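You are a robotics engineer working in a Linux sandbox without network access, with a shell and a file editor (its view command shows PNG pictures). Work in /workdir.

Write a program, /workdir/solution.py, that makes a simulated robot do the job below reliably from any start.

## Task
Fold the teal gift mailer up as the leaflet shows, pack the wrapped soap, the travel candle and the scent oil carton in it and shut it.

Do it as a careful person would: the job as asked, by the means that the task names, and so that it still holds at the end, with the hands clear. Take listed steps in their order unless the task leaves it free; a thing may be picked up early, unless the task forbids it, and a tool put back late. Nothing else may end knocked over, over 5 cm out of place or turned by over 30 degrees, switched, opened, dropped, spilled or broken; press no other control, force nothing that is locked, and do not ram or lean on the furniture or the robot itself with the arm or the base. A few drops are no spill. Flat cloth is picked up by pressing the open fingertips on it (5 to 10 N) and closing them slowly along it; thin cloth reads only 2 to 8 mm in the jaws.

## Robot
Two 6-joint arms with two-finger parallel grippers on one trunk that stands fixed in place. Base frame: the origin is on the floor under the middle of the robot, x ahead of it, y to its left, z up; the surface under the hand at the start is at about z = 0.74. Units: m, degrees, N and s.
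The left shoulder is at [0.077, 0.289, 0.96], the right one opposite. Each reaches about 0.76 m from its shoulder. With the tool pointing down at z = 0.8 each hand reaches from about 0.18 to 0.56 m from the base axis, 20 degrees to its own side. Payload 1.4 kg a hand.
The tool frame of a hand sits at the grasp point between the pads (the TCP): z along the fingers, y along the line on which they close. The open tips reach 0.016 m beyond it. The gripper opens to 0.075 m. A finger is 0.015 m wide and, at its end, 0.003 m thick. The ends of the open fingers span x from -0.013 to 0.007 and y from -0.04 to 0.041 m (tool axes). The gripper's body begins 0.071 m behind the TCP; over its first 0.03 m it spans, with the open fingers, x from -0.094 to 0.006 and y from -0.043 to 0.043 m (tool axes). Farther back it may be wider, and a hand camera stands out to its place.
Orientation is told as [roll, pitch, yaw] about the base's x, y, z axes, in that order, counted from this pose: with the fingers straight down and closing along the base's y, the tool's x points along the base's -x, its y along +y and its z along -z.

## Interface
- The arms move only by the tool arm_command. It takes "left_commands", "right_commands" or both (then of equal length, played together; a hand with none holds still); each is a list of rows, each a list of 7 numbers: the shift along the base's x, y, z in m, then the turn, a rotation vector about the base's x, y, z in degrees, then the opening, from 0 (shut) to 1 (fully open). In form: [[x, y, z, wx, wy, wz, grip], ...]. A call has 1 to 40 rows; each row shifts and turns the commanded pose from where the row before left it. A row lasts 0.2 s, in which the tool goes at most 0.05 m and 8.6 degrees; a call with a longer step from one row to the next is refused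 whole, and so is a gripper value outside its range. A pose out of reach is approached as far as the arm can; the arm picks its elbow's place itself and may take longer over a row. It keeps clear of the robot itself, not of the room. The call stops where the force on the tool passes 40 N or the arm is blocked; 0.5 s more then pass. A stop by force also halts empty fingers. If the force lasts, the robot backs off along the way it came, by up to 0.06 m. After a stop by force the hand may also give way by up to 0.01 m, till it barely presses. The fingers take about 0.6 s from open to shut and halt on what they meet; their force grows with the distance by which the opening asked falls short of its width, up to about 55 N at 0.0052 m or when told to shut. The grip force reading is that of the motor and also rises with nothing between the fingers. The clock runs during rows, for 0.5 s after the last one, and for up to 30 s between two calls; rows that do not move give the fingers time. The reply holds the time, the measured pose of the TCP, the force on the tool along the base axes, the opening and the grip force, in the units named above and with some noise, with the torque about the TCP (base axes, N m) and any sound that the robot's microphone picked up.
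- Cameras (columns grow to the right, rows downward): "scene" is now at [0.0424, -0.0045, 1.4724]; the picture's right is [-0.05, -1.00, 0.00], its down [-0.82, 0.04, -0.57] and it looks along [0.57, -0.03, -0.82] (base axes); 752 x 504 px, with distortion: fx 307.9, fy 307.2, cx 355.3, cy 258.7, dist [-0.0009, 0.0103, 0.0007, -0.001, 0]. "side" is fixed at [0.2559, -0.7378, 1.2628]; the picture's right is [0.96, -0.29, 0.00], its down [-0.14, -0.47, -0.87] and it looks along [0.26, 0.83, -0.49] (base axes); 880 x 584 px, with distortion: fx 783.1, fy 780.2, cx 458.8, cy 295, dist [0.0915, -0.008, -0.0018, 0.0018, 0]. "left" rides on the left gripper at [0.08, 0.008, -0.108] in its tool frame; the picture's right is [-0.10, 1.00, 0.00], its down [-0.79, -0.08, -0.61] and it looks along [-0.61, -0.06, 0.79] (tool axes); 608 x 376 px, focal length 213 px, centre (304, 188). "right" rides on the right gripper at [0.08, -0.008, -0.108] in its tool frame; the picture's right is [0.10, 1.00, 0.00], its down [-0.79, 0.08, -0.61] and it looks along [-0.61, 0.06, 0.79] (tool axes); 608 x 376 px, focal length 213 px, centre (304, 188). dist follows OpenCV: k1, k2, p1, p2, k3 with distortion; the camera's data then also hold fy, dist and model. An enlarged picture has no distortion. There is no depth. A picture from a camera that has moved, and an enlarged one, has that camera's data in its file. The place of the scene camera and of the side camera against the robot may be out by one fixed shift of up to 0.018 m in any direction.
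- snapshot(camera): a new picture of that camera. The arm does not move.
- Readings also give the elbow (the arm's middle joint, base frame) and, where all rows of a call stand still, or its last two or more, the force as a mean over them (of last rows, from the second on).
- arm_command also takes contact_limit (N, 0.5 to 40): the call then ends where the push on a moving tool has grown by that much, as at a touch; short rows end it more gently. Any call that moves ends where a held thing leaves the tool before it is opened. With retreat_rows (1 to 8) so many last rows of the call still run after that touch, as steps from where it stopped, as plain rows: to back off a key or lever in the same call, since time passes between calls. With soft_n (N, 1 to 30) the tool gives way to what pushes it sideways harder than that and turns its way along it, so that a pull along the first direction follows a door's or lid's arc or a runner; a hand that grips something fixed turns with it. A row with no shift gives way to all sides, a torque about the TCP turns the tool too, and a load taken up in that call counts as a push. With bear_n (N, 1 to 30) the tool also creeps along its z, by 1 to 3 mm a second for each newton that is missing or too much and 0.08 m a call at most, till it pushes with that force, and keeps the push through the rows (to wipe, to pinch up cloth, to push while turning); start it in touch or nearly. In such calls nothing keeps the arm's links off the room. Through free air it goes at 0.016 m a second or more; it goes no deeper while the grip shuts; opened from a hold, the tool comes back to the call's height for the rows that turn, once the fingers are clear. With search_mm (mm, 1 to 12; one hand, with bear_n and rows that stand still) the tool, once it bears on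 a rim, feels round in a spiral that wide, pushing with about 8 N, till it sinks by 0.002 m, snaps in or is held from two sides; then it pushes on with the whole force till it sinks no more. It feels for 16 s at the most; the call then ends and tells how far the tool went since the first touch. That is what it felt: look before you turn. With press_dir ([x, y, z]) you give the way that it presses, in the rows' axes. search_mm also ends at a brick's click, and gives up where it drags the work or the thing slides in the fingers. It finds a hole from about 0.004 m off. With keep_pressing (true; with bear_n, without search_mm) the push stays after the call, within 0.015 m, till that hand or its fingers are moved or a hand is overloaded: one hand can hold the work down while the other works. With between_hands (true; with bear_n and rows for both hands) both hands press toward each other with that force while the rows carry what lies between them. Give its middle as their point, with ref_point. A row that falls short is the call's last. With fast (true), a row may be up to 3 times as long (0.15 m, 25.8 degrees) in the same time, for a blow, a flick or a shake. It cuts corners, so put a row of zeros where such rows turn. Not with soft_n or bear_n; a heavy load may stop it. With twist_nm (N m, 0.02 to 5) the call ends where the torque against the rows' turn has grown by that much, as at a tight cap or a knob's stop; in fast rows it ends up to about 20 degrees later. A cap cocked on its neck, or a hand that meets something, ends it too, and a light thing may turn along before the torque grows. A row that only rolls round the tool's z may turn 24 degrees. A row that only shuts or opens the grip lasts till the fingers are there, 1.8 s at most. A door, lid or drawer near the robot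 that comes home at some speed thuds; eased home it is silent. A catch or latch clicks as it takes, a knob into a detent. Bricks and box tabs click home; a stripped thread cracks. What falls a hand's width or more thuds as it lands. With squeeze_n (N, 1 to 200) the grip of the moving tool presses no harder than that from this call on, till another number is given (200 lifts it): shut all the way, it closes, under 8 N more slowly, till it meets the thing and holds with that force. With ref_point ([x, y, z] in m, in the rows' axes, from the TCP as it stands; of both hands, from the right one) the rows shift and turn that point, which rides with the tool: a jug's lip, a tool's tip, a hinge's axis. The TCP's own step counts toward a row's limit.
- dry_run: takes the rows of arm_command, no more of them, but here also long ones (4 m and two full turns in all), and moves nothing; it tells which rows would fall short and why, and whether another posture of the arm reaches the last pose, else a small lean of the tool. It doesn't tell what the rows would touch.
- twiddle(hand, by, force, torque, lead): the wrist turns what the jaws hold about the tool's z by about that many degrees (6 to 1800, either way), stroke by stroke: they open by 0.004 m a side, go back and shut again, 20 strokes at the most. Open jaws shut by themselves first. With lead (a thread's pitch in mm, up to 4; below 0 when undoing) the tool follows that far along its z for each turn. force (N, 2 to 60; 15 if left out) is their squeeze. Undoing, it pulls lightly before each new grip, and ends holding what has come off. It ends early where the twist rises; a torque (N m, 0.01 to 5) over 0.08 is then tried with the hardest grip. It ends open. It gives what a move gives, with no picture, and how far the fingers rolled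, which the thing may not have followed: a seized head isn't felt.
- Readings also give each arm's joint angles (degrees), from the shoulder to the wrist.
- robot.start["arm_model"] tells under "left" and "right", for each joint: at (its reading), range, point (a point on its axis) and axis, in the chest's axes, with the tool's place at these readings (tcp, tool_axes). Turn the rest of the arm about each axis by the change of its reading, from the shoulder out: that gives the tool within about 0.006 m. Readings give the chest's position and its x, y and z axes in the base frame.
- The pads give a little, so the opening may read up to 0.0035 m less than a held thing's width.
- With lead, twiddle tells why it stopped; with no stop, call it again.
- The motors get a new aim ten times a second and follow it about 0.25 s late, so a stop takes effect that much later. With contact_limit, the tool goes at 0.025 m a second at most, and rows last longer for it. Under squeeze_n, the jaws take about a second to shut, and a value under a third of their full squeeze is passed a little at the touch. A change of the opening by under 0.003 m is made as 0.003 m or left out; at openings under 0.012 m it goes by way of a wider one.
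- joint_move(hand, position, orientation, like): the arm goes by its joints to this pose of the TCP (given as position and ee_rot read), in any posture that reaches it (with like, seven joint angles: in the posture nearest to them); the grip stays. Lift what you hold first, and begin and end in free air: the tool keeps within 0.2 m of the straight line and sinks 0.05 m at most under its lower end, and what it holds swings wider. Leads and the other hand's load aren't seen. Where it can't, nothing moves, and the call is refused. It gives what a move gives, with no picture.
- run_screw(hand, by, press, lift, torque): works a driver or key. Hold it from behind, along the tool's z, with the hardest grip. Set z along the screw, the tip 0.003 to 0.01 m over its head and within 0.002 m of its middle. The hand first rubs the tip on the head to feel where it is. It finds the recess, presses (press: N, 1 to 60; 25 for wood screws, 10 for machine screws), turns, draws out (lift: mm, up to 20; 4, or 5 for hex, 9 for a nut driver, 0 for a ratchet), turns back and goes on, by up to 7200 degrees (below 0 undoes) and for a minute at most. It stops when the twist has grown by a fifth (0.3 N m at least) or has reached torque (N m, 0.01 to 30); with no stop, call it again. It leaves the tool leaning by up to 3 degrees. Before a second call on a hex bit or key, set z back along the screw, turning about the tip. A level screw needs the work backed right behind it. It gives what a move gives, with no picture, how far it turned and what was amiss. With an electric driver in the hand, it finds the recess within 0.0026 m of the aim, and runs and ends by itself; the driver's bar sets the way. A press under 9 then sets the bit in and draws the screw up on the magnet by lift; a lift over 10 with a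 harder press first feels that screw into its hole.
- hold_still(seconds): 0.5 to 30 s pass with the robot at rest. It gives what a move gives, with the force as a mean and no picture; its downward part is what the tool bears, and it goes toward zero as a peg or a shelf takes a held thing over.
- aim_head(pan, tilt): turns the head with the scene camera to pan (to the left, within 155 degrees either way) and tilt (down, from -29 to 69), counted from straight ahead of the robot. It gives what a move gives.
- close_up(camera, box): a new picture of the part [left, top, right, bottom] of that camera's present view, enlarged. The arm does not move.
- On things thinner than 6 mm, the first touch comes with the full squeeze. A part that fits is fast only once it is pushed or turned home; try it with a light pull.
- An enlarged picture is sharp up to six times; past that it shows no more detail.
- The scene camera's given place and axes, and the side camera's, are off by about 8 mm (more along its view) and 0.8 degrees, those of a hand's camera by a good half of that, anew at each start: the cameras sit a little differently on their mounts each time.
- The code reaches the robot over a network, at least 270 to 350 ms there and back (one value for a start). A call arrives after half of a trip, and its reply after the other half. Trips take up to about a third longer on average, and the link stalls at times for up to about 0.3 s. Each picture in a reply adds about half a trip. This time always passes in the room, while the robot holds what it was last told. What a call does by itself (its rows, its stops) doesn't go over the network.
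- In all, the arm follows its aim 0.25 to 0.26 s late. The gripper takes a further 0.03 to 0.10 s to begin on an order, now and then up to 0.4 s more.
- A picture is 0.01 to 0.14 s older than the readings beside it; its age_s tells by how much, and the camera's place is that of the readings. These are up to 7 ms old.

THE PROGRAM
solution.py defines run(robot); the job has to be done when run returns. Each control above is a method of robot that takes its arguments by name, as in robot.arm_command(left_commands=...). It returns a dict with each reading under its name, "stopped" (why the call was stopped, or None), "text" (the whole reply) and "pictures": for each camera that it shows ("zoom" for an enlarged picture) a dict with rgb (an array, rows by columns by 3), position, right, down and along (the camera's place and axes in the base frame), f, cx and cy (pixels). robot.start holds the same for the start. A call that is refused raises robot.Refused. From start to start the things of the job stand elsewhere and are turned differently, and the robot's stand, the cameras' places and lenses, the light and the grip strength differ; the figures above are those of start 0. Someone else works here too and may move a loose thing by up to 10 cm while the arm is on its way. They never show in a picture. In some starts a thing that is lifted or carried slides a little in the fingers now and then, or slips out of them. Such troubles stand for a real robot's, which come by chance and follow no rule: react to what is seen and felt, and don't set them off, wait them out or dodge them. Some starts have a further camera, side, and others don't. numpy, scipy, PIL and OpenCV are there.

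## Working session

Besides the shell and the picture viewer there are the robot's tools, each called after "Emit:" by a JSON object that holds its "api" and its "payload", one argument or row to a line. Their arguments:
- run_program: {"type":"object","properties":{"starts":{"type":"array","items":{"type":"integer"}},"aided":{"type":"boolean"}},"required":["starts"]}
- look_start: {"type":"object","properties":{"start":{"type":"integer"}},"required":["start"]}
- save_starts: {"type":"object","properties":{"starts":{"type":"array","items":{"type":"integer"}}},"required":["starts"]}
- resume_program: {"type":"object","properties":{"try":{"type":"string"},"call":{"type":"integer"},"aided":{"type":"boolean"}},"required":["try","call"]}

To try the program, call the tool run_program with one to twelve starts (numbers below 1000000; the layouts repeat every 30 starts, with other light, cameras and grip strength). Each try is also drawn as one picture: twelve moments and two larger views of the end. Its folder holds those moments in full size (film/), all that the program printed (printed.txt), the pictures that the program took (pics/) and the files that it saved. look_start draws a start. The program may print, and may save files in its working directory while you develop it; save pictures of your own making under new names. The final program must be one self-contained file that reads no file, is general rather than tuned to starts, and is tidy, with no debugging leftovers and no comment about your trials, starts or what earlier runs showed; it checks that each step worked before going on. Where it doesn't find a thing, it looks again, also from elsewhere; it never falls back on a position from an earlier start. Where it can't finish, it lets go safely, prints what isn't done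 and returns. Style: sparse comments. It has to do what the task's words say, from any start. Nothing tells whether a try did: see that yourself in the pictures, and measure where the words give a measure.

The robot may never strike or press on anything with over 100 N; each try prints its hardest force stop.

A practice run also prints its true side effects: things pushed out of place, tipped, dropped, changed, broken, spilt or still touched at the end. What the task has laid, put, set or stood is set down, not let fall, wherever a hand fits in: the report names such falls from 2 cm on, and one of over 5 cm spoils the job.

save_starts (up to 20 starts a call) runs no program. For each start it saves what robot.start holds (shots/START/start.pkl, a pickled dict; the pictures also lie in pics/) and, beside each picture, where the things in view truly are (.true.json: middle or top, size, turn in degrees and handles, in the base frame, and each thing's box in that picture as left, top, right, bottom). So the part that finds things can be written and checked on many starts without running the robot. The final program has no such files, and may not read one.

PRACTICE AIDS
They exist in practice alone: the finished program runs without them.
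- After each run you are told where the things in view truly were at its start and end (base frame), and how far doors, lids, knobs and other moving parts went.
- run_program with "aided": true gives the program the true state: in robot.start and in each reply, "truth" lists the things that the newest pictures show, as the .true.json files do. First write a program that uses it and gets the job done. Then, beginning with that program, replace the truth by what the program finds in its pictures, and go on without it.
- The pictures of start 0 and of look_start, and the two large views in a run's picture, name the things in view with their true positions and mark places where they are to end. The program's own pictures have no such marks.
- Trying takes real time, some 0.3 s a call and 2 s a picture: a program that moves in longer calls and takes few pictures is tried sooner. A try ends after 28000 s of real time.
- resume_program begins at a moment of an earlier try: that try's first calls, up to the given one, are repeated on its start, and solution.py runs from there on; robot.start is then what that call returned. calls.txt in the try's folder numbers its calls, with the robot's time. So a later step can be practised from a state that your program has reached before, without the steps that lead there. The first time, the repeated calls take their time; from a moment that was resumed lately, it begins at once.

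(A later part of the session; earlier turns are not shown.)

```bash
cd /workdir && cat src/a.py src/b.py src/c.py
```

```text
"""Fold the gift mailer, pack the three goods and shut it.

Lengths are in mm, angles in degrees, forces in N. The mailer's own frame has its origin on
the table under the middle of the base, X toward the lid and Y to the left.
"""
import copy
import re
from collections import Counter

import cv2
import numpy as np
from scipy.ndimage import map_coordinates
from scipy.optimize import lsq_linear
from scipy.spatial.transform import Rotation

TABLE = 740.0
LEFT, RIGHT = 1, -1
SIDES = (LEFT, RIGHT)
NAME = {LEFT: 'left', RIGHT: 'right'}
EX, EY, EZ = np.eye(3)
DOWN = np.diag([-1.0, 1.0, -1.0])


class GiveUp(Exception):
    """The job cannot be carried on."""


class Halted(Exception):
    """A step did not go as planned and has to be begun again."""


def vec(*values):
    return np.array(values, float)


def sin(angle):
    return np.sin(np.radians(angle))


def cos(angle):
    return np.cos(np.radians(angle))


def unit(v):
    return np.asarray(v, float) / np.linalg.norm(v)


def wrap(angle, period=360):
    return (angle + period / 2) % period - period / 2


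def turn(axis, angle):
    """Rotation matrix about a unit axis."""
    x, y, z = axis
    k = np.array([[0, -z, y], [z, 0, -x], [-y, x, 0]])
    return np.eye(3) + sin(angle) * k + (1 - cos(angle)) * k @ k


def from_rotvec(v):
    return Rotation.from_rotvec(v, degrees=True).as_matrix()


def to_rotvec(rot):
    return Rotation.from_matrix(rot).as_rotvec(degrees=True)


# ---------------------------------------------------------------- arms

JOINTS = [0, 1, 3, 4, 5, 6]
STIFFNESS = np.radians([80e3, 80e3, 80e3, 10e3, 10e3, 10e3])  # N mm per degree
FRICTION = vec(400, 600, 600, 80, 80, 80)  # N mm
GIVE = 0.08  # how much the links yield under load, as a share of what the motors show
STRAIGHT_ELBOW = 30
TIP = vec(-2.5, 0, 16)  # middle of the fingers' end, in the tool frame
FULL_GAP = 75.0


class Arm:
    """Kinematics of one arm: as the motors read it, and as it truly stands."""

    def __init__(self, start, side):
        model = start['arm_model'][NAME[side]]
        chest = np.array(start['chest position'])
        self.side = side
        self.zero = np.array(model['at'])[JOINTS]
        self.range = np.array(model['range'])[JOINTS]
        self.limits = np.maximum(self.range.T + [[2], [-2]], vec(-180, -180, STRAIGHT_ELBOW, -180, -180, -180))
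        self.points = 1e3 * (np.array(model['point'])[JOINTS] + chest)
        self.axes = [unit(a) for a in np.array(model['axis'])[JOINTS]]
        self.tcp = 1e3 * (np.array(model['tcp']) + chest)
        self.tool = Rotation.from_matrix(np.array(model['tool_axes']).T).as_matrix()
        self.offsets, self.shift = np.zeros(6), np.zeros(3)
        self.lens_turn, self.lens_shift = np.zeros(3), np.zeros(3)

    def read(self, q):
        """Fingertip, tool axes, Jacobian (per degree) and joint places for these joint angles."""
        rot, move, axes, points = np.eye(3), np.zeros(3), [], []
        for axis, point, angle in zip(self.axes, self.points, q - self.zero):
            axes.append(rot @ axis)
            points.append(rot @ point + move)
            step = turn(axis, angle)
            move = move + rot @ (point - step @ point)
            rot = rot @ step
        axes, points = np.array(axes), np.array(points)
        tip = rot @ (self.tcp + self.tool @ TIP) + move
        jacobian = np.vstack([np.radians(np.cross(axes, tip - points).T), axes.T])
        return tip, rot @ self.tool, jacobian, points

    def true(self, q):
        tip, rot, jacobian, points = self.read(q + self.offsets)
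        return tip + self.shift, rot, jacobian, points + self.shift

    def solve(self, model, tip, rot, q, limits=None):
        """Joint angles for a pose. Where they would pass their limits, the hand leans to keep its tip in place."""
        low, high = self.range.T if limits is None else limits
        q = np.clip(q, low, high)
        for _ in range(30):
            at, axes, jacobian, _ = model(q)
            turns = vec(0.3, 0.15, 0.3)[:, None] * rot.T
            jacobian = np.vstack([jacobian[:3], turns @ jacobian[3:], 0.02 * np.eye(6)])
            error = np.r_[tip - at, turns @ to_rotvec(rot @ axes.T), np.zeros(6)]
            step = np.linalg.lstsq(jacobian, error, rcond=None)[0]
            if (q + step < low).any() or (q + step > high).any():
                step = lsq_linear(jacobian, error, (low - q, high - q), method='bvls').x
            q = q + step * min(1, 25 / (abs(step).max() + 1e-9))
            if abs(step).max() < 0.01:
                break
        return q

    def guess(self, tip):
        out = tip - self.points[0]
        swing = -self.side * np.degrees(np.arctan2(out[1], out[0]))
        return vec(swing, 35, 90, 40, 90, swing)

    def nearest(self, tip, rot):
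        return self.read(self.solve(self.read, tip, rot, self.guess(tip), self.limits))[:2]

    def yielding(self, q, way):
        jacobian = self.true(q)[2]
        return (1 + GIVE) * (np.degrees(jacobian[:3].T) @ way.force + jacobian[3:].T @ way.moment) / STIFFNESS

    def aim(self, way):
        """The joint angles at a waypoint, and those to command so that the hand exerts its load there."""
        q = self.solve(self.true, way.tip, way.rot, self.guess(way.tip), self.limits)
        q = self.solve(self.true, way.tip, way.rot, q, self.limits - self.yielding(q, way))
        return q, np.clip(q + self.yielding(q, way), *self.limits)

    def margin(self, way):
        """How comfortably a waypoint is reached, roughly in degrees; negative if it is not."""
        q, told = self.aim(way)
        tip, rot, _, _ = self.true(q)
        miss = np.linalg.norm(np.r_[tip - way.tip, to_rotvec(rot @ way.rot.T)])
        tip, rot, _, points = self.read(told)
        body = [tip + rot @ p for p in ([105, 0, -140], [-42, 0, -110], [-42, 0, -210])] + [points[3]]
        slab = min(max(p[0] - 140, p[2] - 880) - r for p, r in zip(body, (25, 65, 40, 45)))
        pole = min(np.hypot(*p[:2]) for p in body) - 130
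        return min(abs(told - self.limits).min() - miss, slab / 2, pole / 2)


class Way:
    """A waypoint: true fingertip place, tool axes, finger gap, and the load to exert there."""

    def __init__(self, tip, rot, gap=0.0, force=(0, 0, 0), moment=(0, 0, 0)):
        self.tip, self.rot, self.gap = np.array(tip, float), rot, gap
        self.force, self.moment = np.array(force, float), np.array(moment, float)

    def but(self, shift=0.0, **changes):
        return Way(**{**vars(self), 'tip': self.tip + shift, **changes})


def difference(start, end):
    """The shift of the TCP and the turn that lead from one pose to another."""
    return np.r_[end[0] - start[0] - (end[1] - start[1]) @ TIP, to_rotvec(end[1] @ start[1].T)]


def between(start, end, share):
    return start[0] + share * (end[0] - start[0]), from_rotvec(share * to_rotvec(end[1] @ start[1].T)) @ start[1]


class Hands:
    """Moves both hands by true poses, and keeps track of what the robot was told."""

    carrying, clicks = False, 0

    def __init__(self, robot):
        self.robot = robot
        self.state = dict(robot.start)
        self.arms = {s: Arm(robot.start, s) for s in SIDES}
        self.told = {s: self.reading(s) for s in SIDES}
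        self.gaps = {s: self.gap(s) for s in SIDES}
        self.trims = {s: 1 for s in SIDES}
        self.goals = {}

    def note(self, reply):
        self.state.update(reply)
        self.clicks += str(reply.get('heard')).count('click')
        return reply

    def reading(self, side):
        rot = Rotation.from_euler('xyz', self.state[NAME[side] + '_ee_rot'], degrees=True).as_matrix() @ DOWN
        return 1e3 * np.array(self.state[NAME[side] + '_position']) + rot @ TIP, rot

    def gap(self, side):
        return min(FULL_GAP, 1e3 * self.state[NAME[side] + '_finger_gap'])

    def joints(self, side):
        arm = self.arms[side]
        return arm.solve(arm.read, *self.reading(side), np.array(self.state[NAME[side] + '_joint angles'])[JOINTS])

    def lag(self, side):
        arm, q = self.arms[side], self.joints(side)
        return q, arm.solve(arm.read, *self.told[side], q) - q

    def pose(self, side):
        q, lag = self.lag(side)
        return self.arms[side].true(q - GIVE * lag)[:2]

    def tip(self, side):
        return self.pose(side)[0]

    def force(self, side):
        """What the fingertip exerts, from how far the soft joints lag behind their aim."""
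        q, lag = self.lag(side)
        lever = np.degrees(self.arms[side].true(q)[2][:3].T)
        return np.linalg.lstsq(lever / FRICTION[:, None], STIFFNESS * lag / FRICTION, rcond=None)[0]

    def rows(self, paths, step):
        """The commanded poses and gaps, row by row, each with the number of its waypoint."""
        def longest(pairs, step, angle):
            steps = np.array([difference(a, b) for a, b in pairs]).reshape(-1, 2, 3)
            return (np.linalg.norm(steps, axis=2) / [step, angle]).max()

        rows, poses = [], dict(self.told)
        for leg in range(max(map(len, paths.values()))):
            ways = {s: path[min(leg, len(path) - 1)] for s, path in paths.items()}
            ends = {s: self.arms[s].read(self.arms[s].aim(way)[1])[:2] for s, way in ways.items()}
            least = int(longest([(poses[s], ends[s]) for s in paths], step, 8)) + 1
            for count in range(least, 4 * least + 4):
                lines = {s: [poses[s]] + [self.arms[s].nearest(*between(poses[s], ends[s], k / count))
                                          for k in range(1, count)] + [ends[s]] for s in paths}
                if longest([pair for line in lines.values() for pair in zip(line, line[1:])], 49, 8.5) < 1:
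                    break
            else:
                raise Halted('there is no smooth way')
            rows += [(leg, {s: (lines[s][k + 1], np.clip(ways[s].gap, 0, FULL_GAP)) for s in paths}) for k in range(count)]
            poses.update(ends)
        return rows

    def play(self, rows, **options):
        """One call of the robot. Returns how many rows were done, and why it ended early if it did."""
        sides, commands = list(rows[0][1]), {}
        poses = {s: [self.told[s]] + [row[s][0] for _, row in rows] for s in sides}
        for s in sides:
            commands[NAME[s] + '_commands'] = [
                [*(difference(a, b) / [1e3, 1e3, 1e3, 1, 1, 1]).tolist(), float(row[s][1] / FULL_GAP)]
                for a, b, (_, row) in zip(poses[s], poses[s][1:], rows)]
        idle = {s: self.reading(s) for s in SIDES if s not in sides}
        try:
            reply = self.note(self.robot.arm_command(**commands, **options))
        except self.robot.Refused as why:
            raise Halted(f'refused: {why}')
        short = {s: why for s in sides for key, why in reply.items() if key.startswith(NAME[s] + ' hand out of reach')}
        trouble = reply['stopped'] or ' '.join(short.values())
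        numbers = re.findall(r'row (\d+)', trouble)
        done = min([int(n) for n in numbers] + [len(rows)])
        for s in sides:
            self.told[s], self.gaps[s] = rows[done - 1][1][s]
        for s, why in short.items():
            length = np.linalg.norm(difference(*poses[s][done - 1:done + 1])[:3])
            lack = 1e3 * float((re.findall(r'short by ([\d.]+) m', why) or [0])[0])
            self.told[s], self.trims[s] = between(*poses[s][done - 1:done + 1], max(0, 1 - lack / (length + 0.1))), 0
        for s in SIDES if reply['stopped'] else ():
            self.told[s], self.trims[s] = idle.get(s) or self.reading(s), 0
        return done, trouble

    def move(self, paths, step=35.0, rest=0, **options):
        """Play a path (or one waypoint) for each hand named."""
        paths = {s: p if isinstance(p, list) else [p] for s, p in paths.items()}
        self.goals.update({s: path[-1] for s, path in paths.items()})
        rows = self.rows(paths, step)
        rows += rows[-1:] * rest
        for first in range(0, len(rows), 40):
            done, trouble = self.play(rows[first:first + 40], **options)
            if 'left the tool' in trouble and not self.carrying:
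                # Card sliding out of open jaws stops the call and takes the load off both hands.
                leg = rows[first + done - 1][0]
                return self.move({s: paths.get(s, [])[leg:] or self.goals[s] for s in self.goals}, step, rest, **options)
            if trouble:
                raise Halted(trouble)

    def trim(self, side):
        """With the hand at rest in free air, correct the record of what it was told."""
        self.trims[side] += 1
        self.told[side] = between(self.told[side], self.reading(side), max(1 / self.trims[side], 0.1))

# ---------------------------------------------------------------- the mailer

CARD = 2.5
ROLL = {'outer': 90, 'top': 80, 'inner': 100}  # the creases of a finished side wall
MOST = {'front': 108, 'back': 108, 'lid': 92, 'tuck': 90}  # how far creases can stand when left alone


class Panel:
    """A rigid piece of the blank. Its outline is given flat, and it folds up about its crease."""

    def __init__(self, parent, crease, outward, outline, creased, holes=()):
        self.parent = parent
        self.crease = vec(*crease, CARD / 2)
        self.outward = vec(*outward, 0)
        self.axis = np.cross(self.outward, EZ)
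        outline = np.array(outline, float)
        hull = cv2.convexHull(outline.astype('float32'))[:, 0].astype(float)
        sides = np.roll(hull, -1, 0) - hull
        self.normals = sides[:, ::-1] * [1, -1] / np.linalg.norm(sides, axis=1)[:, None]
        self.limits = (self.normals * hull).sum(1)
        self.outline = np.c_[outline, np.full(len(outline), CARD / 2)]
        marks = []
        for loop, sign in [(outline, 1)] + [(np.array(h, float), -1) for h in holes]:
            sign *= np.sign(cv2.contourArea(loop.astype('float32'), True))
            for i, (a, b) in enumerate(zip(loop, np.roll(loop, -1, 0))):
                length = np.linalg.norm(b - a)
                normal = sign * (b - a)[::-1] * [1, -1] / length
                count = int(length / 5) if length > 6 else 0
                cut = loop is not outline or i not in creased
                marks += [[*(a + (b - a) * (k + 0.5) / count), CARD / 2, *normal, 0, cut] for k in range(count)]
        self.marks = np.array(marks).reshape(-1, 7)


def both_halves(half):
    return half + [(x, -y) for x, y in half[::-1]]


def make_panels():
    slots = [[(a * 17, b * 84.7), (a * 39.7, b * 84.7), (a * 39.7, b * 89.4), (a * 17, b * 89.4)]
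             for a in (1, -1) for b in (1, -1)]
    panels = {
        'base': Panel(None, (0, 0), (1, 0), both_halves([(-54.1, 93.3), (54.1, 93.3)]), range(4), slots),
        'front': Panel('base', (-54.1, 0), (-1, 0), both_halves(
            [(-54.1, 91.1), (-108.7, 91.1), (-108.7, 10.8), (-103.3, 9.4), (-98.6, 3.5)]), (0, 8, 9)),
        'back': Panel('base', (54.1, 0), (1, 0), both_halves([(54.1, 91.1), (109.3, 91.1)]), range(4)),
        'lid': Panel('back', (108.7, 0), (1, 0), both_halves([(107.7, 83), (213.5, 83)]), range(4)),
        'tuck': Panel('lid', (212.3, 0), (1, 0), both_halves(
            [(212.3, 77.6), (239, 77.6), (248, 75.8), (255.3, 71), (260, 63.7), (261.8, 55)]), (11,))}
    ear = [(57.3, 89.8), (57.3, 136.3), (61, 140.2), (91.2, 140.2), (105.3, 115), (107, 89.8)]
    for side in SIDES:
        for name, parent, crease, outline, creased in (
                ('front ear', 'front', 89.8, [(-x, y) for x, y in ear], (5,)),
                ('back ear', 'back', 89.8, ear, (5,)),
                ('outer', 'base', 93.3, [(55.3, 93.3), (55.3, 149.5), (-55.3, 149.5), (-55.3, 93.3)], (1, 3)),
                ('top', ('outer', side), 148.2, [(51, 147.1), (51, 156.3), (-51, 156.3), (-51, 147.1)], (1, 3)),
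                ('inner', ('top', side), 155.1, [
                    (51, 155.1), (48.4, 208.8), (38.5, 208.8), (17.5, 208.8), (-17.5, 208.8), (-38.5, 208.8),
                    (-48.4, 208.8), (-51, 155.1)], (2, 4, 7)),
                ('wing', 'lid', 81.7, [
                    (111.3, 81.7), (112.5, 90), (116, 97), (121.5, 104.5), (130, 112.5), (141.5, 120),
                    (155.3, 128.3), (190.6, 128.3), (206.7, 81.7)], (8,))):
            panels[name, side] = Panel(
                parent, (0, side * crease), (0, side), [(x, side * y) for x, y in outline], creased)
    return panels


PANELS = make_panels()


class Mailer:
    """Where the mailer lies (x, y, heading) and how far each crease is folded."""

    def __init__(self, place, angles=None):
        self.place = np.array(place, float)
        self.angles = dict(angles or {name: 0.0 for name in PANELS})

    def folded(self, changes):
        return Mailer(self.place, {**self.angles, **changes})

    @property
    def rot(self):
        return turn(EZ, self.place[2])

    def at(self, *point):
        return vec(*self.place[:2], TABLE) + self.rot @ vec(*point)

    def way(self, *direction):
        return self.rot @ vec(*direction)

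    def local(self, point):
        return (point - self.at(0, 0, 0)) @ self.rot

    def frames(self):
        """For each panel, the rotation and shift that take its flat outline into the room."""
        frames = {'base': (self.rot, self.at(0, 0, 0))}
        for name, panel in PANELS.items():
            if panel.parent:
                rot, shift = frames[panel.parent]
                fold = turn(panel.axis, self.angles[name])
                frames[name] = rot @ fold, shift + rot @ (panel.crease - fold @ panel.crease)
        return frames

    def corners(self):
        return [PANELS[name].outline @ rot.T + shift for name, (rot, shift) in self.frames().items()]

    def exposed(self):
        """The panels whose edges are not covered by others."""
        covered = [(ear, s) for s in SIDES if self.rolled(s) > 250 for ear in ('front ear', 'back ear')]
        return [name for name in PANELS if name not in covered + ['base'] * bool(self.angles['front'] > 60)]

    def rolled(self, side):
        """The angle of a side's inner wall against the table."""
        return sum(self.angles[name, side] for name in ROLL)


def carried_by(name):
    """A panel and all that hangs on it."""
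    return [name] + [n for child, p in PANELS.items() if p.parent == name for n in carried_by(child)]
```

```bash
cd /workdir && cat src/d.py src/e.py
```

```text
# ---------------------------------------------------------------- pictures

MAP_CORNER, CELL = vec(-300, -700), 4


class View:
    """A picture with its camera."""

    def __init__(self, picture):
        self.rgb = picture['rgb'].astype('float32')
        self.rot = Rotation.from_matrix(np.c_[picture['right'], picture['down'], picture['along']]).as_matrix()
        self.eye = 1e3 * np.array(picture['position'])
        self.f, self.centre = picture['f'], vec(picture['cx'], picture['cy'])
        self.size = vec(*self.rgb.shape[1::-1])
        red, green, blue = self.colours = cv2.GaussianBlur(self.rgb, (0, 0), 0.8).transpose(2, 0, 1)
        self.teal = ((green + blue) / 2 - red > 0.2 * green + 3) & (green > 0.8 * blue)
        wood = (red > green) & (green > 1.1 * blue) & (red > np.percentile(red, 70))
        # This mix of colours is zero both on the table and on the card's dark cut edges.
        self.card = green - red * (np.median(green[wood] / red[wood]) if wood.sum() > 100 else 0.82)

    def tint(self):
        """Red over green, green over blue and brightness: as logarithms, and against those of the table."""
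        red, green, blue = self.colours + 2
        tint = np.log(np.stack([red / green, green / blue, green], -1))
        wood = (red > green) & (green > 1.1 * blue) & (red < 250)
        return tint - np.median(tint[wood & (red >= np.median(red[wood]))], 0) if wood.any() else tint

    def rays(self, pixels):
        """A point on the line of sight of each pixel."""
        return self.eye + np.c_[pixels - self.centre, np.full(len(pixels), self.f)] @ self.rot.T

    def project(self, points):
        seen = (points - self.eye) @ self.rot
        return self.centre + self.f * seen[..., :2] / np.maximum(seen[..., 2:], 1e-3)

    def shows(self, pixels, border=3):
        return ((pixels > border) & (pixels < self.size - 1 - border)).all(-1)

    def from_above(self, image, height=TABLE):
        """An image in this view as a map of a level plane: rows run along x, columns along y."""
        x, y = np.meshgrid(*(np.arange(a, a + 1400, CELL) for a in MAP_CORNER), indexing='ij')
        grid = self.project(np.stack([x, y, np.full(x.shape, height)], -1)).astype('float32')
        return cv2.remap(image.astype('float32'), grid, None, cv2.INTER_LINEAR)

    def onto(self, points, height=TABLE):
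        """Where on a level plane these points seem to be."""
        return self.eye + (points - self.eye) * (height - self.eye[2]) / (points[..., 2:] - self.eye[2])


def filled(polygons, size):
    image = np.zeros(size, 'uint8')
    for corners in polygons:
        cv2.fillPoly(image, [np.round(16 * corners).astype('int32')], 1, shift=4)
    return image


def silhouette(mailer, view):
    return filled([view.project(c) for c in mailer.corners() if ((c - view.eye) @ view.rot[:, 2]).min() > 15],
                  view.teal.shape)


def sample(image, pixels, order=1):
    return map_coordinates(image, [pixels[..., 1], pixels[..., 0]], order=order, mode='nearest')


def first_hits(frames, eye, points):
    """For the rays from the eye through the points: how far along (1 at the point) each panel is met."""
    hits = np.full((len(PANELS), len(points)), np.inf)
    for row, (name, panel) in zip(hits, PANELS.items()):
        rot, shift = frames[name]
        origin, rays = (eye - shift) @ rot, (points - eye) @ rot
        share = (CARD / 2 - origin[2]) / np.where(abs(rays[:, 2]) < 1e-9, 1e-9, rays[:, 2])
        inside = ((origin[:2] + share[:, None] * rays[:, :2]) @ panel.normals.T < panel.limits).all(1)
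        row[inside & (share > 0)] = share[inside & (share > 0)]
    return hits


def outline_marks(mailer, view):
    """Points on those panel edges that should show, with the direction off the card in the picture."""
    frames, order = mailer.frames(), list(PANELS)
    points, outs, faces, cuts, owners = [], [], [], [], []
    for name in mailer.exposed():
        (rot, shift), marks = frames[name], PANELS[name].marks
        middle = marks[:, :3] @ rot.T + shift
        face = np.sign((view.eye - middle) @ rot[:, 2])[:, None] * rot[:, 2]
        points.append(middle + face * CARD / 2)
        outs.append(marks[:, 3:6] @ rot.T)
        faces.append(face)
        cuts.append(marks[:, 6] > 0)
        owners.append(np.full(len(marks), order.index(name)))
    points, outs, faces, cuts, owners = map(np.concatenate, (points, outs, faces, cuts, owners))
    pixels = view.project(points)
    along = view.project(points + 0.1 * np.cross(faces, outs)) - pixels
    normals = along[:, ::-1] * [1, -1] / (np.linalg.norm(along, axis=1)[:, None] + 1e-12)
    spread = ((view.project(points + 0.1 * outs) - pixels) * normals).sum(1) * 10
    normals *= np.sign(spread)[:, None]
    rim = ((view.project(points - CARD * faces) - pixels) * normals).sum(1)
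    depth = (points - view.eye) @ view.rot[:, 2]
    hidden = first_hits(frames, view.eye, points)
    hidden[owners, np.arange(len(points))] = np.inf
    beyond = points + np.c_[normals, np.zeros(len(points))] @ view.rot.T * np.maximum(2.5, 2 * depth / view.f)[:, None]
    bare = np.isinf(first_hits(frames, view.eye, beyond)).all(0)
    keep = (view.shows(pixels) & (depth > 30) & (hidden.min(0) > 1 - 1 / np.maximum(depth, 1))
            & (abs(spread) * depth / view.f > 0.12) & (bare | cuts & (rim > 0.6)))
    return points[keep], pixels[keep], normals[keep], owners[keep]


def edge_strength(view, pixels, normals, offsets):
    """How sharply the card ends at each offset (in pixels, half a pixel apart) from each mark."""
    steps = np.arange(offsets[0] - 1.5, offsets[-1] + 1.1, 0.5)
    places = pixels[:, None] + steps[:, None] * normals[:, None]
    card = sample(view.card, places)
    return (card[:, 1:-4] - card[:, 5:]) / (abs(card[:, :-5]) + 15) * sample(view.teal, places[:, :-5], 0), card


def match_edges(view, pixels, normals, reach):
    """For each mark, how far off the card's edge is found, and whether it is found at all."""
    offsets = np.arange(-reach - 0.5, reach + 0.6, 0.5)
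    strength, card = edge_strength(view, pixels, normals, offsets)
    drop = (card[:, 1:-4] - card[:, 5:]) * (strength > 0.1)
    best = np.argmax(drop * np.exp(-0.4 * (offsets / reach) ** 2), 1)
    found = (best > 0) & (best < len(offsets) - 1)
    rows, best = np.arange(len(best)), np.clip(best, 1, len(offsets) - 2)
    a, b, c = (drop[rows, best + k] for k in (-1, 0, 1))
    fine = np.clip(0.5 * (a - c) / np.minimum(a - 2 * b + c, -1e-6), -1, 1)
    return offsets[best] + 0.5 * fine, found & (strength[rows, best] > 0.14)


def fit_edges(mailer, view, reaches, camera=None, place=None, creases=None):
    """Draw the model onto the card's edges. The arguments give the leeway of the camera (degrees, mm),
    of the mailer's place and of the creases. Returns the share and the number of marks that fit."""
    creases, order = creases or {}, list(PANELS)
    leeway = np.r_[np.repeat(camera or (), 3), place or (), list(creases.values())]
    moved = np.zeros(len(leeway))
    for reach in reaches:
        points, pixels, normals, owners = outline_marks(mailer, view)
        if len(points) < 10:
            return 0.0, 0
        misses, found = match_edges(view, pixels, normals, reach)
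        seen = (points - view.eye) @ view.rot
        pull = np.c_[normals, -(normals * seen[:, :2]).sum(1) / seen[:, 2]] * view.f / seen[:, 2:] @ view.rot.T
        columns, frames = [], mailer.frames()
        if camera:
            columns += [*-np.radians(np.cross(points - view.eye, pull)).T, *-pull.T]
        if place:
            columns += [*pull.T[:2], np.radians(np.cross(points - mailer.at(0, 0, 0), pull)[:, 2])]
        for name in creases:
            (rot, shift), panel = frames[name], PANELS[name]
            lever = np.cross(points - (rot @ panel.crease + shift), pull) @ rot @ panel.axis
            columns.append(np.radians(lever) * np.isin(owners, [order.index(n) for n in carried_by(name)]))
        jacobian, step = np.array(columns).T, np.zeros(len(leeway))
        prior = (max(0.7, reach / 3) / leeway) ** 2
        for _ in range(5):
            weights = found / (1 + ((misses - jacobian @ step) / max(0.6, reach / 5)) ** 2)
            step = np.linalg.solve(jacobian.T @ (jacobian * weights[:, None]) + np.diag(prior),
                                   jacobian.T @ (weights * misses) - prior * moved)
        good = found & (abs(misses - jacobian @ step) < 1.2)
        moved += step
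        if camera:
            view.rot, view.eye, step = from_rotvec(step[:3]) @ view.rot, view.eye + step[3:6], step[6:]
        if place:
            mailer.place, step = mailer.place + step[:3], step[3:]
        for name, change in zip(creases, step):
            mailer.angles[name] = min(mailer.angles[name] + change, MOST.get(name, 130))
    return good.mean(), int(good.sum())


def agreement(mailer, view):
    """How well the model explains a picture, and which panels have edges that are not where they should be."""
    _, pixels, normals, owners = outline_marks(mailer, view)
    misses, found = match_edges(view, pixels, normals, 2)
    good = found & (abs(misses) < 1.5)
    area = (silhouette(mailer, view) != view.teal).sum() * (np.linalg.norm(mailer.at(0, 0, 0) - view.eye) / view.f) ** 2
    amiss = [name for i, name in enumerate(PANELS) if good[owners == i].sum() < max(0.6 * (owners == i).sum(), 5 * (name[0] == 'wing'))]
    return good.sum() - 0.5 * (~good).sum() - area / 40, amiss


def read_creases(mailer, view, creases):
    """Fit the mailer's place and creases to a picture, searching for panels that are not where expected."""
    def settled(start, reaches, names):
        fit_edges(start, view, reaches, place=(3, 3, 1.5), creases={name: 8 for name in names})
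        return start

    expected, mailer = mailer.angles, settled(mailer.folded({}), [14, 9, 5, 3, 2], creases)

    def merit(m):
        return agreement(m, view)[0] - sum(min(abs(m.angles[n] - expected[n]), 30) for n in creases) / 15

    for name in creases:
        group = [n for n in carried_by(name) if n in creases]
        if set(agreement(mailer, view)[1]) & set(carried_by(name)):
            starts = [{name: angle} for angle in range(-30 * (len(group) == 1), MOST.get(name, 121), 12)]
            if name[0] == 'outer':
                starts += [{(n, name[1]): k * angle for n, angle in ROLL.items()} for k in np.arange(0, 1.01, 0.1)]
            mailer = max([mailer] + [settled(mailer.folded(s), [14, 7, 3], group) for s in starts], key=merit)
    return settled(mailer, [4, 2, 2], creases)


def read_lid(mailer, view):
    """The angles of lid and tuck flap in a hand's picture from aside."""
    def settled(lid, tuck):
        shape, seen = mailer.folded({'lid': lid, 'tuck': tuck}), copy.copy(view)
        fit_edges(shape, seen, [10, 8, 5, 3, 2], camera=(0.7, 3), creases={'lid': 3, **({'tuck': 8} if tuck < 80 else {})})
        return agreement(shape, seen)[0], shape.angles['lid'], shape.angles['tuck']

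    starts = [(90, 88), (84, 92), (77, 99), (70, 107)] + [(lid, 60) for lid in range(6, 75, 8)]
    return max(settled(*start) for start in starts)[1:]


def find_mailer(view, mailer, turns, reach):
    """The rough place of the mailer in its present shape, and how well that shape fits there."""
    teal, best = view.from_above(view.teal), (-1, None)
    cells = MAP_CORNER + CELL * (np.indices(np.array(teal.shape) - 160).transpose(1, 2, 0) + 80)
    near = (np.linalg.norm(cells - mailer.place[:2], axis=2) < reach).astype('uint8')
    for change in turns:
        turned = Mailer(mailer.place + change * EZ, mailer.angles)
        shape = filled([(view.onto(c) - turned.at(0, 0, 0))[:, 1::-1] / CELL + 80 for c in turned.corners()], (161, 161))
        weights = ((2.0 * shape - cv2.dilate(shape, np.ones((11, 11)))) / shape.sum()).astype('float32')
        _, score, _, (column, row) = cv2.minMaxLoc(cv2.matchTemplate(teal, weights, cv2.TM_CCORR), near)
        best = max(best, (score, (*cells[row, column], wrap(turned.place[2]))))
    return Mailer(best[1], mailer.angles), best[0]


class Table:
    """Where the table's front edge is, and how much bare table there is around each point."""

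    def __init__(self, view, mailer):
        rgb = cv2.GaussianBlur(view.from_above(view.rgb), (0, 0), 0.7) + 1
        own = cv2.dilate(view.from_above(silhouette(mailer, view)), np.ones((5, 5))) > 0.1
        near = cv2.dilate(own.astype('uint8'), np.ones((41, 41))) > 0
        ratio = np.log(rgb / np.median(rgb[near & ~own & (rgb[..., 0] > 1.35 * rgb[..., 2])], 0))
        bare = own | (np.ptp(ratio, axis=2) < 0.22) & (ratio.mean(2) > -0.5)
        bare = cv2.morphologyEx(bare.astype('uint8'), cv2.MORPH_CLOSE, np.ones((3, 3)))
        row, column = ((mailer.place[:2] - MAP_CORNER) / CELL).astype(int)
        edge = row - np.argmax(bare[row::-1, max(0, column - 70):column + 50].mean(1) < 0.45)
        bare[:edge + 7] = 1
        self.edge = MAP_CORNER[0] + CELL * edge
        self.room = CELL * cv2.distanceTransform(bare, cv2.DIST_L2, 5)

    def clearance(self, points):
        return sample(self.room, (points[:, 1::-1] - MAP_CORNER[::-1]) / CELL).min()


def slide_onto_card(mailer, view, reach=60):
    """Turn a camera that is some degrees out till the model roughly covers the card in its picture."""
    shape = silhouette(mailer, view)
    lit = view.rgb.max(2) > 0.4 * np.percentile(view.rgb, 80)
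    evidence = np.pad(np.where(view.teal, 1, -1.0 * lit).astype('float32'), reach)
    spot = cv2.minMaxLoc(cv2.matchTemplate(evidence, shape.astype('float32') - 0.5, cv2.TM_CCORR))[3]
    right, down = np.degrees((vec(*spot) - reach) / view.f)
    view.rot = view.rot @ from_rotvec([down, -right, 0])


def find_fingertip(rgb, pixel, reach=26):
    """The top of the dark finger whose tip is expected near this pixel."""
    left, top = np.round(pixel - reach).astype(int)
    patch = cv2.resize(rgb[top:top + 2 * reach + 12, left:left + 2 * reach].max(2), None, fx=4, fy=4)
    dark = patch < (np.percentile(patch[-40:], 8) + np.median(patch[:40])) / 2
    count, labels, stats, _ = cv2.connectedComponentsWithStats(dark.astype('uint8'))
    if count < 2:
        return None
    rows, columns = np.nonzero(labels == 1 + np.argmax(stats[1:, 4]))
    near = rows < rows.min() + 6
    if rows.min() == 0 or np.ptp(columns[near]) > 40:
        return None
    return vec(left, top) + (vec(columns[near].mean(), rows.min() - 0.5) + 0.5) / 4 - 0.5


# ---------------------------------------------------------------- calibration

FINGER_CORNER = vec(6.5, 2.0, 16) - TIP  # the corner of a finger that its camera sees uppermost


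class Sighting:
    """One picture of the flat blank from a hand, with the arm's readings."""

    def __init__(self, picture, q, reading, gap):
        self.view, self.q, self.gap = View(picture), q, gap
        tip, rot = reading
        self.lens = rot.T @ self.view.rot, (self.view.eye - tip) @ rot

    def mount(self, arm):
        return self.lens[0] @ from_rotvec(arm.lens_turn), self.lens[1] + arm.lens_shift

    def expected(self, arm):
        (tip, rot, _, _), (lens_rot, lens_at) = arm.true(self.q), self.mount(arm)
        return rot @ lens_rot, tip + rot @ lens_at

    def fingertip(self, arm, sign):
        lens_rot, lens_at = self.mount(arm)
        seen = (FINGER_CORNER * [1, sign, 1] + sign * self.gap / 2 * EY - lens_at) @ lens_rot
        return self.view.centre + self.view.f * seen[:2] / seen[2]

    def misfit(self, arm):
        rot, eye = self.expected(arm)
        tip_in_camera = -self.lens[1] @ self.lens[0]
        return np.r_[to_rotvec(self.view.rot @ rot.T) / 0.15,
                     (self.view.eye - eye + (self.view.rot - rot) @ tip_in_camera) / 0.7]


def fit_arm(arm, sightings, fingertips=()):
    """Joint offsets, base shift and camera mount that explain the pictures. Returns the misfit of each."""
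    leeway = np.r_[1.5, 0.7, 0.7, 3, 3, 3, [15] * 3, [0.5] * 3, [5] * 3]

    def misfits(x):
        arm.offsets, arm.shift, arm.lens_turn, arm.lens_shift = np.split(x * leeway, [6, 9, 12])
        return np.concatenate([s.misfit(arm) for s in sightings] + [x] + [
            (s.fingertip(arm, sign) - pixel) / 0.3 for s, sign, pixel in fingertips])

    x = np.r_[arm.offsets, arm.shift, arm.lens_turn, arm.lens_shift] / leeway
    for tolerance in (1e3, 10, 3, 3):
        errors = misfits(x)
        jacobian = np.array([(misfits(x + 1e-4 * e) - errors) / 1e-4 for e in np.eye(len(x))]).T
        weights = (1 + (errors / tolerance) ** 2) ** -0.5
        x = x - np.linalg.lstsq(jacobian * weights[:, None], errors * weights, rcond=None)[0]
    misfits(x)
    return [abs(s.misfit(arm)).max() for s in sightings]


def find_fingertips(arm, sightings):
    found = []
    for signs, group in (((0,), [s for s in sightings if s.gap < 3]), (SIDES, [s for s in sightings if s.gap > 70])):
        if len(group) > 1:
            rgb = np.max([s.view.rgb for s in group], 0)
            found += [(group[0], sign, find_fingertip(rgb, group[0].fingertip(arm, sign))) for sign in signs]
    return [f for f in found if f[2] is not None]


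def locate_camera(arm, sighting, mailer, rough):
    """Find the hand's camera against the blank; False if the picture does not tell."""
    view = sighting.view
    view.rot, view.eye = sighting.expected(arm)
    if rough:
        slide_onto_card(mailer, view)
    share, count = fit_edges(mailer, view, [20, 20, 16, 12, 8, 6, 4, 3, 2, 2], camera=(3, 15))
    return share > 0.4 and count > 90
```

```bash
cd /workdir && cat src/f.py src/g.py
```

```text
# ---------------------------------------------------------------- looking and moving about

# Where a hand looks at the blank from: along its reach, across it, height; lean back, lean aside, roll.
LOOKOUTS = [(-40, 0, 170, 10, 0, 0), (-60, 60, 110, 35, 25, 50), (20, 40, 70, 10, 35, -70),
            (-110, 0, 80, 42, 0, 0), (-20, -50, 90, 25, -30, -60), (-60, -40, 100, 15, -25, 75),
            (0, 0, 130, 20, 10, 30), (-70, 20, 120, 25, -10, -30)]


def posture(back=0.0, aside=0.0, roll=0.0):
    """Tool axes for a hand that leans toward -X and toward +Y, with its jaws turned from Y by roll."""
    along = -unit([-np.tan(np.radians(back)), np.tan(np.radians(aside)), 1])
    across = unit(np.cross(turn(EZ, roll) @ EY, along))
    return np.c_[across, np.cross(along, across), along]


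def slant(side, toward, rise):
    """Tool axes for a low hand that comes from its side, swung toward -X and raised over the table."""
    return turn(EZ, side * toward) @ posture(0, side * (90 - rise))


class Station:
    """The robot at its table: both hands, the head's camera and what is known of the mailer."""

    def __init__(self, robot):
        self.robot, self.hands = robot, Hands(robot)
        self.mailer = self.scene = self.table = self.last_look = None
        self.tabs = {s: 0 for s in SIDES}
        self.head_turn, self.head_shift = np.eye(3), np.zeros(3)

    def home(self, side):
        return Way((250, 460 if side == LEFT else -420, 920), DOWN)

    def park(self, *sides):
        ways = {s: Way(*self.hands.pose(s), self.hands.gaps[s]) for s in sides}
        self.hands.move({s: [way.but(max(0, TABLE + 120 - way.tip[2]) * EZ), self.home(s).but(gap=way.gap)]
                         for s, way in ways.items()}, step=45)

    def withdraw(self, side, back=60):
        """Let go, back the hand out along its fingers and raise it."""
        hands = self.hands
        way = Way(*hands.pose(side), hands.gaps[side])
        if hands.gap(side) > way.gap + 1.5:
            way.gap = hands.gap(side) + 14
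        out = way.but(-back * way.rot[:, 2] + (60 - back) * EZ)
        hands.move({side: [way] * 3 + [out, out.but(max(0, TABLE + 100 - out.tip[2]) * EZ)]}, step=25, squeeze_n=200)

    def get_clear(self):
        self.hands.carrying = False
        waiting = sorted(SIDES, key=lambda s: -self.hands.tip(s)[2])
        for back in (60, 60, 25, 0, 0, -20, 0, 0):
            side = waiting.pop(0)
            try:
                if self.hands.tip(side)[2] < TABLE + 150:
                    self.withdraw(side, back)
                self.park(side)
            except Halted:
                waiting.append(side)
            if not waiting:
                return

    def corrected(self, picture):
        view = View(picture)
        view.rot, view.eye = self.head_turn @ view.rot, view.eye + self.head_shift
        return view

    def close_up(self, box):
        view = self.corrected(self.robot.close_up(camera='scene', box=box)['pictures']['zoom'])
        view.box = box
        return view

    def hand_view(self, side):
        hands = self.hands
        picture = hands.note(self.robot.snapshot(camera=NAME[side]))['pictures'][NAME[side]]
        sighting = Sighting(picture, hands.joints(side), hands.reading(side), hands.gap(side))
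        sighting.view.rot, sighting.view.eye = sighting.expected(hands.arms[side])
        return sighting.view

    def enlarge(self, points, border=30):
        """A close-up from the head's camera that takes in these points."""
        pixels, size = self.scene.project(np.array(points)), self.scene.size
        middle = (pixels.max(0) + pixels.min(0)) / 2
        half = size * np.clip(((np.ptp(pixels, axis=0) / 2 + border * self.scene.f / 800) / size).max(), 0.085, 0.5)
        middle = np.clip(middle, half, size - half)
        return self.close_up([int(v) for v in np.r_[middle - half, middle + half]])

    def picture_of(self, mailer, border=30):
        return self.enlarge(np.vstack(mailer.corners()), border)

    def survey(self):
        """Find the flat blank and set the head's camera right by it."""
        for pan in (6, 30, -20):
            self.hands.note(self.robot.aim_head(pan=pan, tilt=60))
            self.head_turn, self.head_shift = np.eye(3), np.zeros(3)
            self.scene = View(self.robot.snapshot(camera='scene')['pictures']['scene'])
            mailer, score = find_mailer(self.scene, Mailer((400, 100, 0)), range(-180, 180, 4), 450)
            if score < 0.6:
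                continue
            view = self.picture_of(mailer)
            rot, eye = view.rot, view.eye
            fit_edges(mailer, view, [20, 12, 8, 6], place=(20, 20, 5))
            share, count = fit_edges(mailer, view, [8, 5, 3, 2, 2], camera=(1, 10))
            if share > 0.7 and count > 200:
                self.mailer, self.head_turn, self.head_shift = mailer, view.rot @ rot.T, view.eye - eye
                self.table = Table(self.overview(), mailer)
                return
        raise GiveUp('the flat mailer was not found')

    def lookout(self, side, spec, gap):
        arm, (along, across, height, back, aside, roll) = self.hands.arms[side], spec
        out = self.mailer.at(20, 0, 0) - arm.points[0]
        facing = turn(EZ, np.degrees(np.arctan2(out[1], out[0])))
        rot, distance = facing @ posture(back, side * aside, side * roll), np.hypot(*out[:2]) + along
        for _ in range(12):
            tip = vec(*arm.points[0][:2], TABLE) + facing @ vec(distance, side * across, height)
            if arm.margin(Way(tip, rot)) > 5:
                return Way(tip, rot, gap)
            distance += 25 * np.sign(430 - distance)
        return None

    def calibrate_arm(self, side):
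        """Learn how the arm truly stands from its own camera's pictures of the blank."""
        hands, arm, sightings = self.hands, self.hands.arms[side], []
        for i, spec in enumerate(LOOKOUTS):
            way = self.lookout(side, spec, 0.0 if i % 2 else FULL_GAP)
            if way is None or len(sightings) >= 6:
                continue
            hands.move({side: way}, step=45, rest=3)
            picture = hands.note(self.robot.snapshot(camera=NAME[side]))['pictures'][NAME[side]]
            hands.trim(side)
            sighting = Sighting(picture, hands.joints(side), hands.reading(side), hands.gap(side))
            if locate_camera(arm, sighting, self.mailer, rough=len(sightings) < 2):
                sightings.append(sighting)
                fit_arm(arm, sightings)
        self.park(side)
        fingertips = find_fingertips(arm, sightings)
        misfits = fit_arm(arm, sightings, fingertips)
        say('calibrated', side, np.round(misfits, 1), len(fingertips), arm.offsets, arm.shift, arm.lens_shift)  # dev
        return len(fingertips) > 0 and sum(m < 5 for m in misfits) >= 5

    def calibrate(self):
        for _ in range(4):
            try:
                self.park(*SIDES)
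                self.survey()
                if all(map(self.calibrate_arm, SIDES)) and fit_edges(
                        self.mailer, self.picture_of(self.mailer), [2], place=(0.1, 0.1, 0.1))[0] > 0.7:
                    return
            except Halted as why:
                say('   HALTED', why)  # dev
                self.get_clear()
        raise GiveUp('the arms could not be calibrated')

    def overview(self):
        self.scene = self.corrected(self.robot.snapshot(camera='scene')['pictures']['scene'])
        return self.scene

    def look(self, before):
        """With the hands out of the way, see where the mailer is and how it is folded now."""
        m = self.mailer
        fixed = [(name, s) for s in SIDES if self.tabs[s] for name in (*ROLL, 'front ear', 'back ear')]
        fixed += ['base'] + ['front', 'back'] * all(self.tabs.values())
        fixed += [('wing', s) for s in SIDES if m.angles['lid'] > 60]
        creases = [name for name in PANELS if name not in fixed]
        for attempt in range(4):
            view = self.enlarge(np.vstack(m.corners() + Mailer(m.place, before.angles).corners()), 40)
            dev_keep(self, view, m, before, creases)  # dev
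            m = read_creases(m, view, creases)
            share, count = fit_edges(m, view, [2], place=(0.1, 0.1, 0.1))
            dev_seen(self, m, view, share, count)  # dev
            if share > 0.4 and count > 50:
                self.mailer, self.last_look = m, view
                return
            m = find_mailer(self.overview(), before if attempt % 2 else self.mailer, range(-45, 46, 3), 170)[0]
        raise GiveUp('the mailer is not to be seen')

    def confirm(self):
        """Make sure that no card has turned up where there was none at the last look."""
        view = self.close_up(self.last_look.box)
        scale = view.f / np.linalg.norm(self.mailer.at(0, 0, 0) - view.eye)
        known = cv2.dilate(self.last_look.teal.astype('uint8'), np.ones((int(8 * scale),) * 2))
        fresh = cv2.morphologyEx((view.teal > known).astype('uint8'), cv2.MORPH_OPEN, np.ones((3, 3)))
        if fresh.sum() > 100 * scale ** 2: say('   confirm', fresh.sum() / scale ** 2)  # dev
        if fresh.sum() > 900 * scale ** 2:
            raise Halted('the mailer has moved')

# ---------------------------------------------------------------- handling the card


def jut(rot, direction):
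    """How far the end of a finger stands out from its middle in a direction."""
    x, y, z = direction @ rot
    return max(6.2 * x, -4.5 * x) + 1.3 * (1 - z)


def pressing(point, rot, force=0.0):
    return Way(point + jut(rot, -EZ) * EZ, rot, 0, -force * EZ)


def behind(mailer, name, point, rot, push=0.0, draw=0.0, clear=0.0):
    """A fingertip on the outside of a panel, pushing it in and toward its crease."""
    (axes, shift), outward = mailer.frames()[name], PANELS[name].outward
    normal = axes[:, 2]
    return Way(axes @ vec(*point, 0) + shift - (jut(rot, normal) + clear) * normal, rot, 0,
               push * normal - draw * axes @ outward)


def moment(name, angle, rest):
    """Roughly what it takes, in N mm, to bend a crease from its rest to an angle."""
    kind = name if isinstance(name, str) else name[0]
    limit = {'front': 230, 'back': 230, 'lid': 170, 'tuck': 160, 'front ear': 50, 'back ear': 50}.get(kind, 105)
    return limit * np.clip((angle - rest) / max(12, 0.7 * rest), 0, 1)


def rest_after(peak):
    """The angle to which a crease springs back."""
    return max(0.0, 0.6 * (peak - 16))


def first_fit(options, margin):
    """The first option with a good margin of reach, or else the best one."""
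    best = (-np.inf, None)
    for option in options:
        best = max(best, (margin(option), option), key=lambda pair: pair[0])
        if best[0] > 6:
            break
    if best[0] < 2: say('   posture', best[1] if isinstance(best[1], tuple) else '', best[0])  # dev
    return best[1]


class Handler(Station):
    untouched = False  # nothing has been folded since the last look

    def easiest(self, side, options, ways):
        return first_fit(options, lambda option: min(map(self.hands.arms[side].margin, ways(option))))

    def stance(self, side, postures, point, force=0.0, height=CARD):
        """Tool axes with which a fingertip can bear on a point of the mailer."""
        m = self.mailer
        return m.rot @ posture(*self.easiest(
            side, postures, lambda p: [pressing(m.at(*point, height), m.rot @ posture(*p), force)]))

    def travel(self, side, way, height=90):
        """Go to a waypoint by way of a safe height."""
        tip, rot = self.hands.pose(side)
        level = max(TABLE + height, min(tip[2], way.tip[2]))
        self.hands.move({side: [Way((*tip[:2], max(level, tip[2])), rot, self.hands.gaps[side]),
                                way.but(max(0, level - way.tip[2]) * EZ), way]}, rest=2)
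        self.hands.trim(side)
        if self.untouched:
            self.confirm()

    def press(self, spots, force):
        """Set fingertips on the card and bear down: spots gives a point and tool axes for each hand."""
        for side, (point, rot) in spots.items():
            self.travel(side, pressing(point + 8 * EZ, rot))
        self.hands.move({s: [pressing(p - 2 * EZ, rot)] * 2 + [pressing(p, rot, force)]
                         for s, (p, rot) in spots.items()}, step=8)

    def hold(self, side, point, postures, force, height=CARD):
        self.press({side: (self.mailer.at(*point, height), self.stance(side, postures, point, force, height))}, force)

    def lift_off(self, *sides, height=30):
        ways = {s: Way(*self.hands.pose(s), self.hands.gaps[s]) for s in sides}
        self.hands.move({s: [way, way.but(height * EZ)] for s, way in ways.items()})

    def pry(self, side, name, edge, span, rot, top):
        """Bend a flat flap up with one hand: one finger bears on the card behind the crease, the
        other takes the flap by its cut edge, and the hand rocks over the first."""
        hands, panel = self.hands, PANELS[name]
        out, axis = self.mailer.rot @ panel.outward, self.mailer.rot @ panel.axis
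        pivot = self.mailer.at(*edge, CARD + jut(rot, -EZ)) - span * out

        def rocked(angle, lift, gap, inner=0.0, outer=0.0):
            half = turn(axis, angle) @ out * (gap / 2 + 1)
            return Way(pivot + half + lift * EZ, turn(axis, angle) @ rot, gap,
                       -(inner + outer) * EZ, (inner - outer) * np.cross(half, EZ))

        wide = span + 5
        self.travel(side, rocked(-2.3, 6, wide))
        hands.move({side: [rocked(-2.3, -2, wide)] * 2 + [rocked(-2.3, 0, wide, 22, 5)]}, step=6)
        hands.move({side: rocked(-2.3, 0, span - 1, 22, 5).but(gap=0)}, squeeze_n=12, rest=7)
        tr(self, f'pinched {hands.gap(side):.1f}', side)  # dev
        hands.move({side: [rocked(a, 0, span - 1, 25, -min(3, a / 4)).but(gap=0) for a in np.linspace(0, top, 8)]})
        tr(self, f'rocked {hands.gap(side):.1f}', side)  # dev
        hands.move({side: [rocked(top, 0, span - 1, 12).but(gap=span + 12)] * 2 + [
            rocked(top / 2, 0, span + 12, 4), rocked(top / 2, 50, span + 12)]}, squeeze_n=200)

    def sweep(self, side, path, angles, most=4.0):
        """Follow path(angle, extra push) through the angles, pushing harder where the fingertip falls behind."""
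        extra, self.untouched = 0.0, False
        for start, end in zip(angles, angles[1:]):
            steps = np.linspace(start, end, 4)[1:]
            for _ in range(3):
                self.hands.move({side: [path(a, extra) for a in steps]}, step=12)
                way = path(end, 0.0)
                lag = (way.tip - self.hands.tip(side)) @ unit(path(end, 1.0).force - way.force)
                extra, steps = np.clip(extra + 0.15 * lag, 0, most), [end]
                trace(self, f'  a{end:.0f} extra {extra:.1f}', side, way)  # dev
                if lag < 5:
                    break

    def follow(self, side, ways, most):
        """Take the fingertip through the waypoints, with more force where it is held back. Returns its last lag."""
        hands, extra, self.untouched = self.hands, np.zeros(3), False
        for way in ways:
            for _ in range(3):
                hands.move({side: way.but(force=way.force + extra)}, step=10)
                lag = way.tip - hands.tip(side)
                extra = np.clip(extra + 0.11 * lag, -most, most)
                trace(self, f'  gap {way.gap:.0f} extra {extra @ self.mailer.rot}', side, way)  # dev
                if np.linalg.norm(lag) < 5.5:
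                    break
            if np.linalg.norm(lag) > 16:
                break
        return np.linalg.norm(lag)

    def on_wall(self, side, place, lean, down=0.0):
        """Jaws shut on the top of a side wall."""
        m = Mailer(place)
        return Way(m.at(-12, 90 * side, 39), m.rot @ posture(lean), 0, -down * EZ)

    def grip_wall(self, side, down, *places):
        """Take the box by a side wall, in a way that also suits these other places."""
        place = self.mailer.place
        lean = self.easiest(side, (33, 39, 44), lambda b: [self.on_wall(side, p, b, down) for p in (place, *places)])
        way = self.on_wall(side, place, lean)
        self.travel(side, way.but(38 * EZ, gap=30), height=110)
        self.hands.move({side: way.but(gap=30)}, step=15, rest=1)
        self.hands.move({side: way}, squeeze_n=25, rest=5)
        if not 6 < self.hands.gap(side) < 12:
            raise Halted('the wall is not in the jaws')
        self.hands.move({side: self.on_wall(side, place, lean, down)}, step=8)
        return lean

    def let_go_wall(self, side):
        way = Way(*self.hands.pose(side), 28)
        self.hands.move({side: [way.but(gap=0), way, way, way.but(-45 * way.rot[:, 2]), way.but(
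            -45 * way.rot[:, 2] + 50 * EZ)]}, step=20, squeeze_n=200)

    def slide_box(self, route):
        """Slide the box along a list of places, held by a side wall."""
        side = max(SIDES, key=lambda s: min(self.hands.arms[s].margin(self.on_wall(s, p, 36))
                                            for p in (route[0], route[-1])))
        lean = self.grip_wall(side, 1.0, route[-1])
        self.hands.move({side: [self.on_wall(side, p, lean, 1.0) for p in route]}, step=15, rest=2)
        self.let_go_wall(side)
        self.mailer.place = route[-1].copy()

    def slide_blank(self, route, force=6):
        """Slide the unfolded mailer along a list of places, with a fingertip on each side panel."""
        def ways(side, lean, places):
            rot = posture(lean[0], side * lean[1], side * lean[2])
            return [pressing(Mailer(place).at(-10, 118 * side, CARD), rot, force) for place in places]

        leans = ((10, 15, 0), (15, 30, -45), (25, 38, -45), (0, 15, -60), (-12, 15, -80), (-22, 10, -80))
        paths = {s: ways(s, self.easiest(s, leans, lambda lean: ways(s, lean, route[::2] + route[-1:])), route)
                 for s in SIDES}
        self.press({s: (self.mailer.at(-10, 118 * s, CARD), path[0].rot) for s, path in paths.items()}, force)
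        self.hands.move({s: [b.but(force=b.force + (0.42 * force + 2) * unit(b.tip - a.tip)) for a, b in zip(path, path[1:])]
                         for s, path in paths.items()}, step=15, rest=1)
        self.lift_off(*SIDES)
        self.mailer.place = route[-1].copy()

    def route(self, ideal, room, slack=1.5):
        """A way over the bare table to the best place for the work, or None if the mailer lies well enough.
        Each row of ideal gives a y, and the x and heading that suit the arms there."""
        m, table = self.mailer, self.table
        foot = np.vstack([PANELS[n].marks[::2, :3] @ rot.T + shift for n, (rot, shift) in m.frames().items()])
        foot = m.local(foot[foot[:, 2] < TABLE + 65])
        shift, (ys, xs, headings) = np.mean([arm.shift for arm in self.hands.arms.values()], 0), np.array(ideal).T

        def clearance(place):
            return table.clearance(foot @ turn(EZ, place[2]).T + place)

        def cost(place):
            x, y = place[:2] - shift[:2]
            overhang = max(0, table.edge + 95 - place[0])
            return (((x - np.interp(y, ys, xs)) / 22) ** 2 + ((place[2] - np.interp(y, ys, headings)) / 4.5) ** 2
                    + ((y - ys[0]) / 60) ** 2 + (overhang / 8) ** 2)

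        now = clearance(m.place)
        places = np.mgrid[340:500:8, 20:360:8, -6:26:2].reshape(3, -1).T.astype(float)
        for goal in sorted(places, key=cost):
            if cost(m.place) + max(0, 0.6 * room - now) / 4 < 1.15 * cost(goal) + slack:
                return None
            for detour in (0, 40, 80, 130) if clearance(goal) >= room else ():
                stops = [m.place, m.place + detour * EY, goal + detour * EY, goal]
                route = [m.place] + [p for a, b in zip(stops, stops[1:]) for p in np.linspace(
                    a, b, int(np.ceil(np.linalg.norm((b - a) * [1, 1, 3]) / 25)) + 1)[1:]]
                if min(map(clearance, route)) >= min(now - 3, 8):
                    return route
        return None
```

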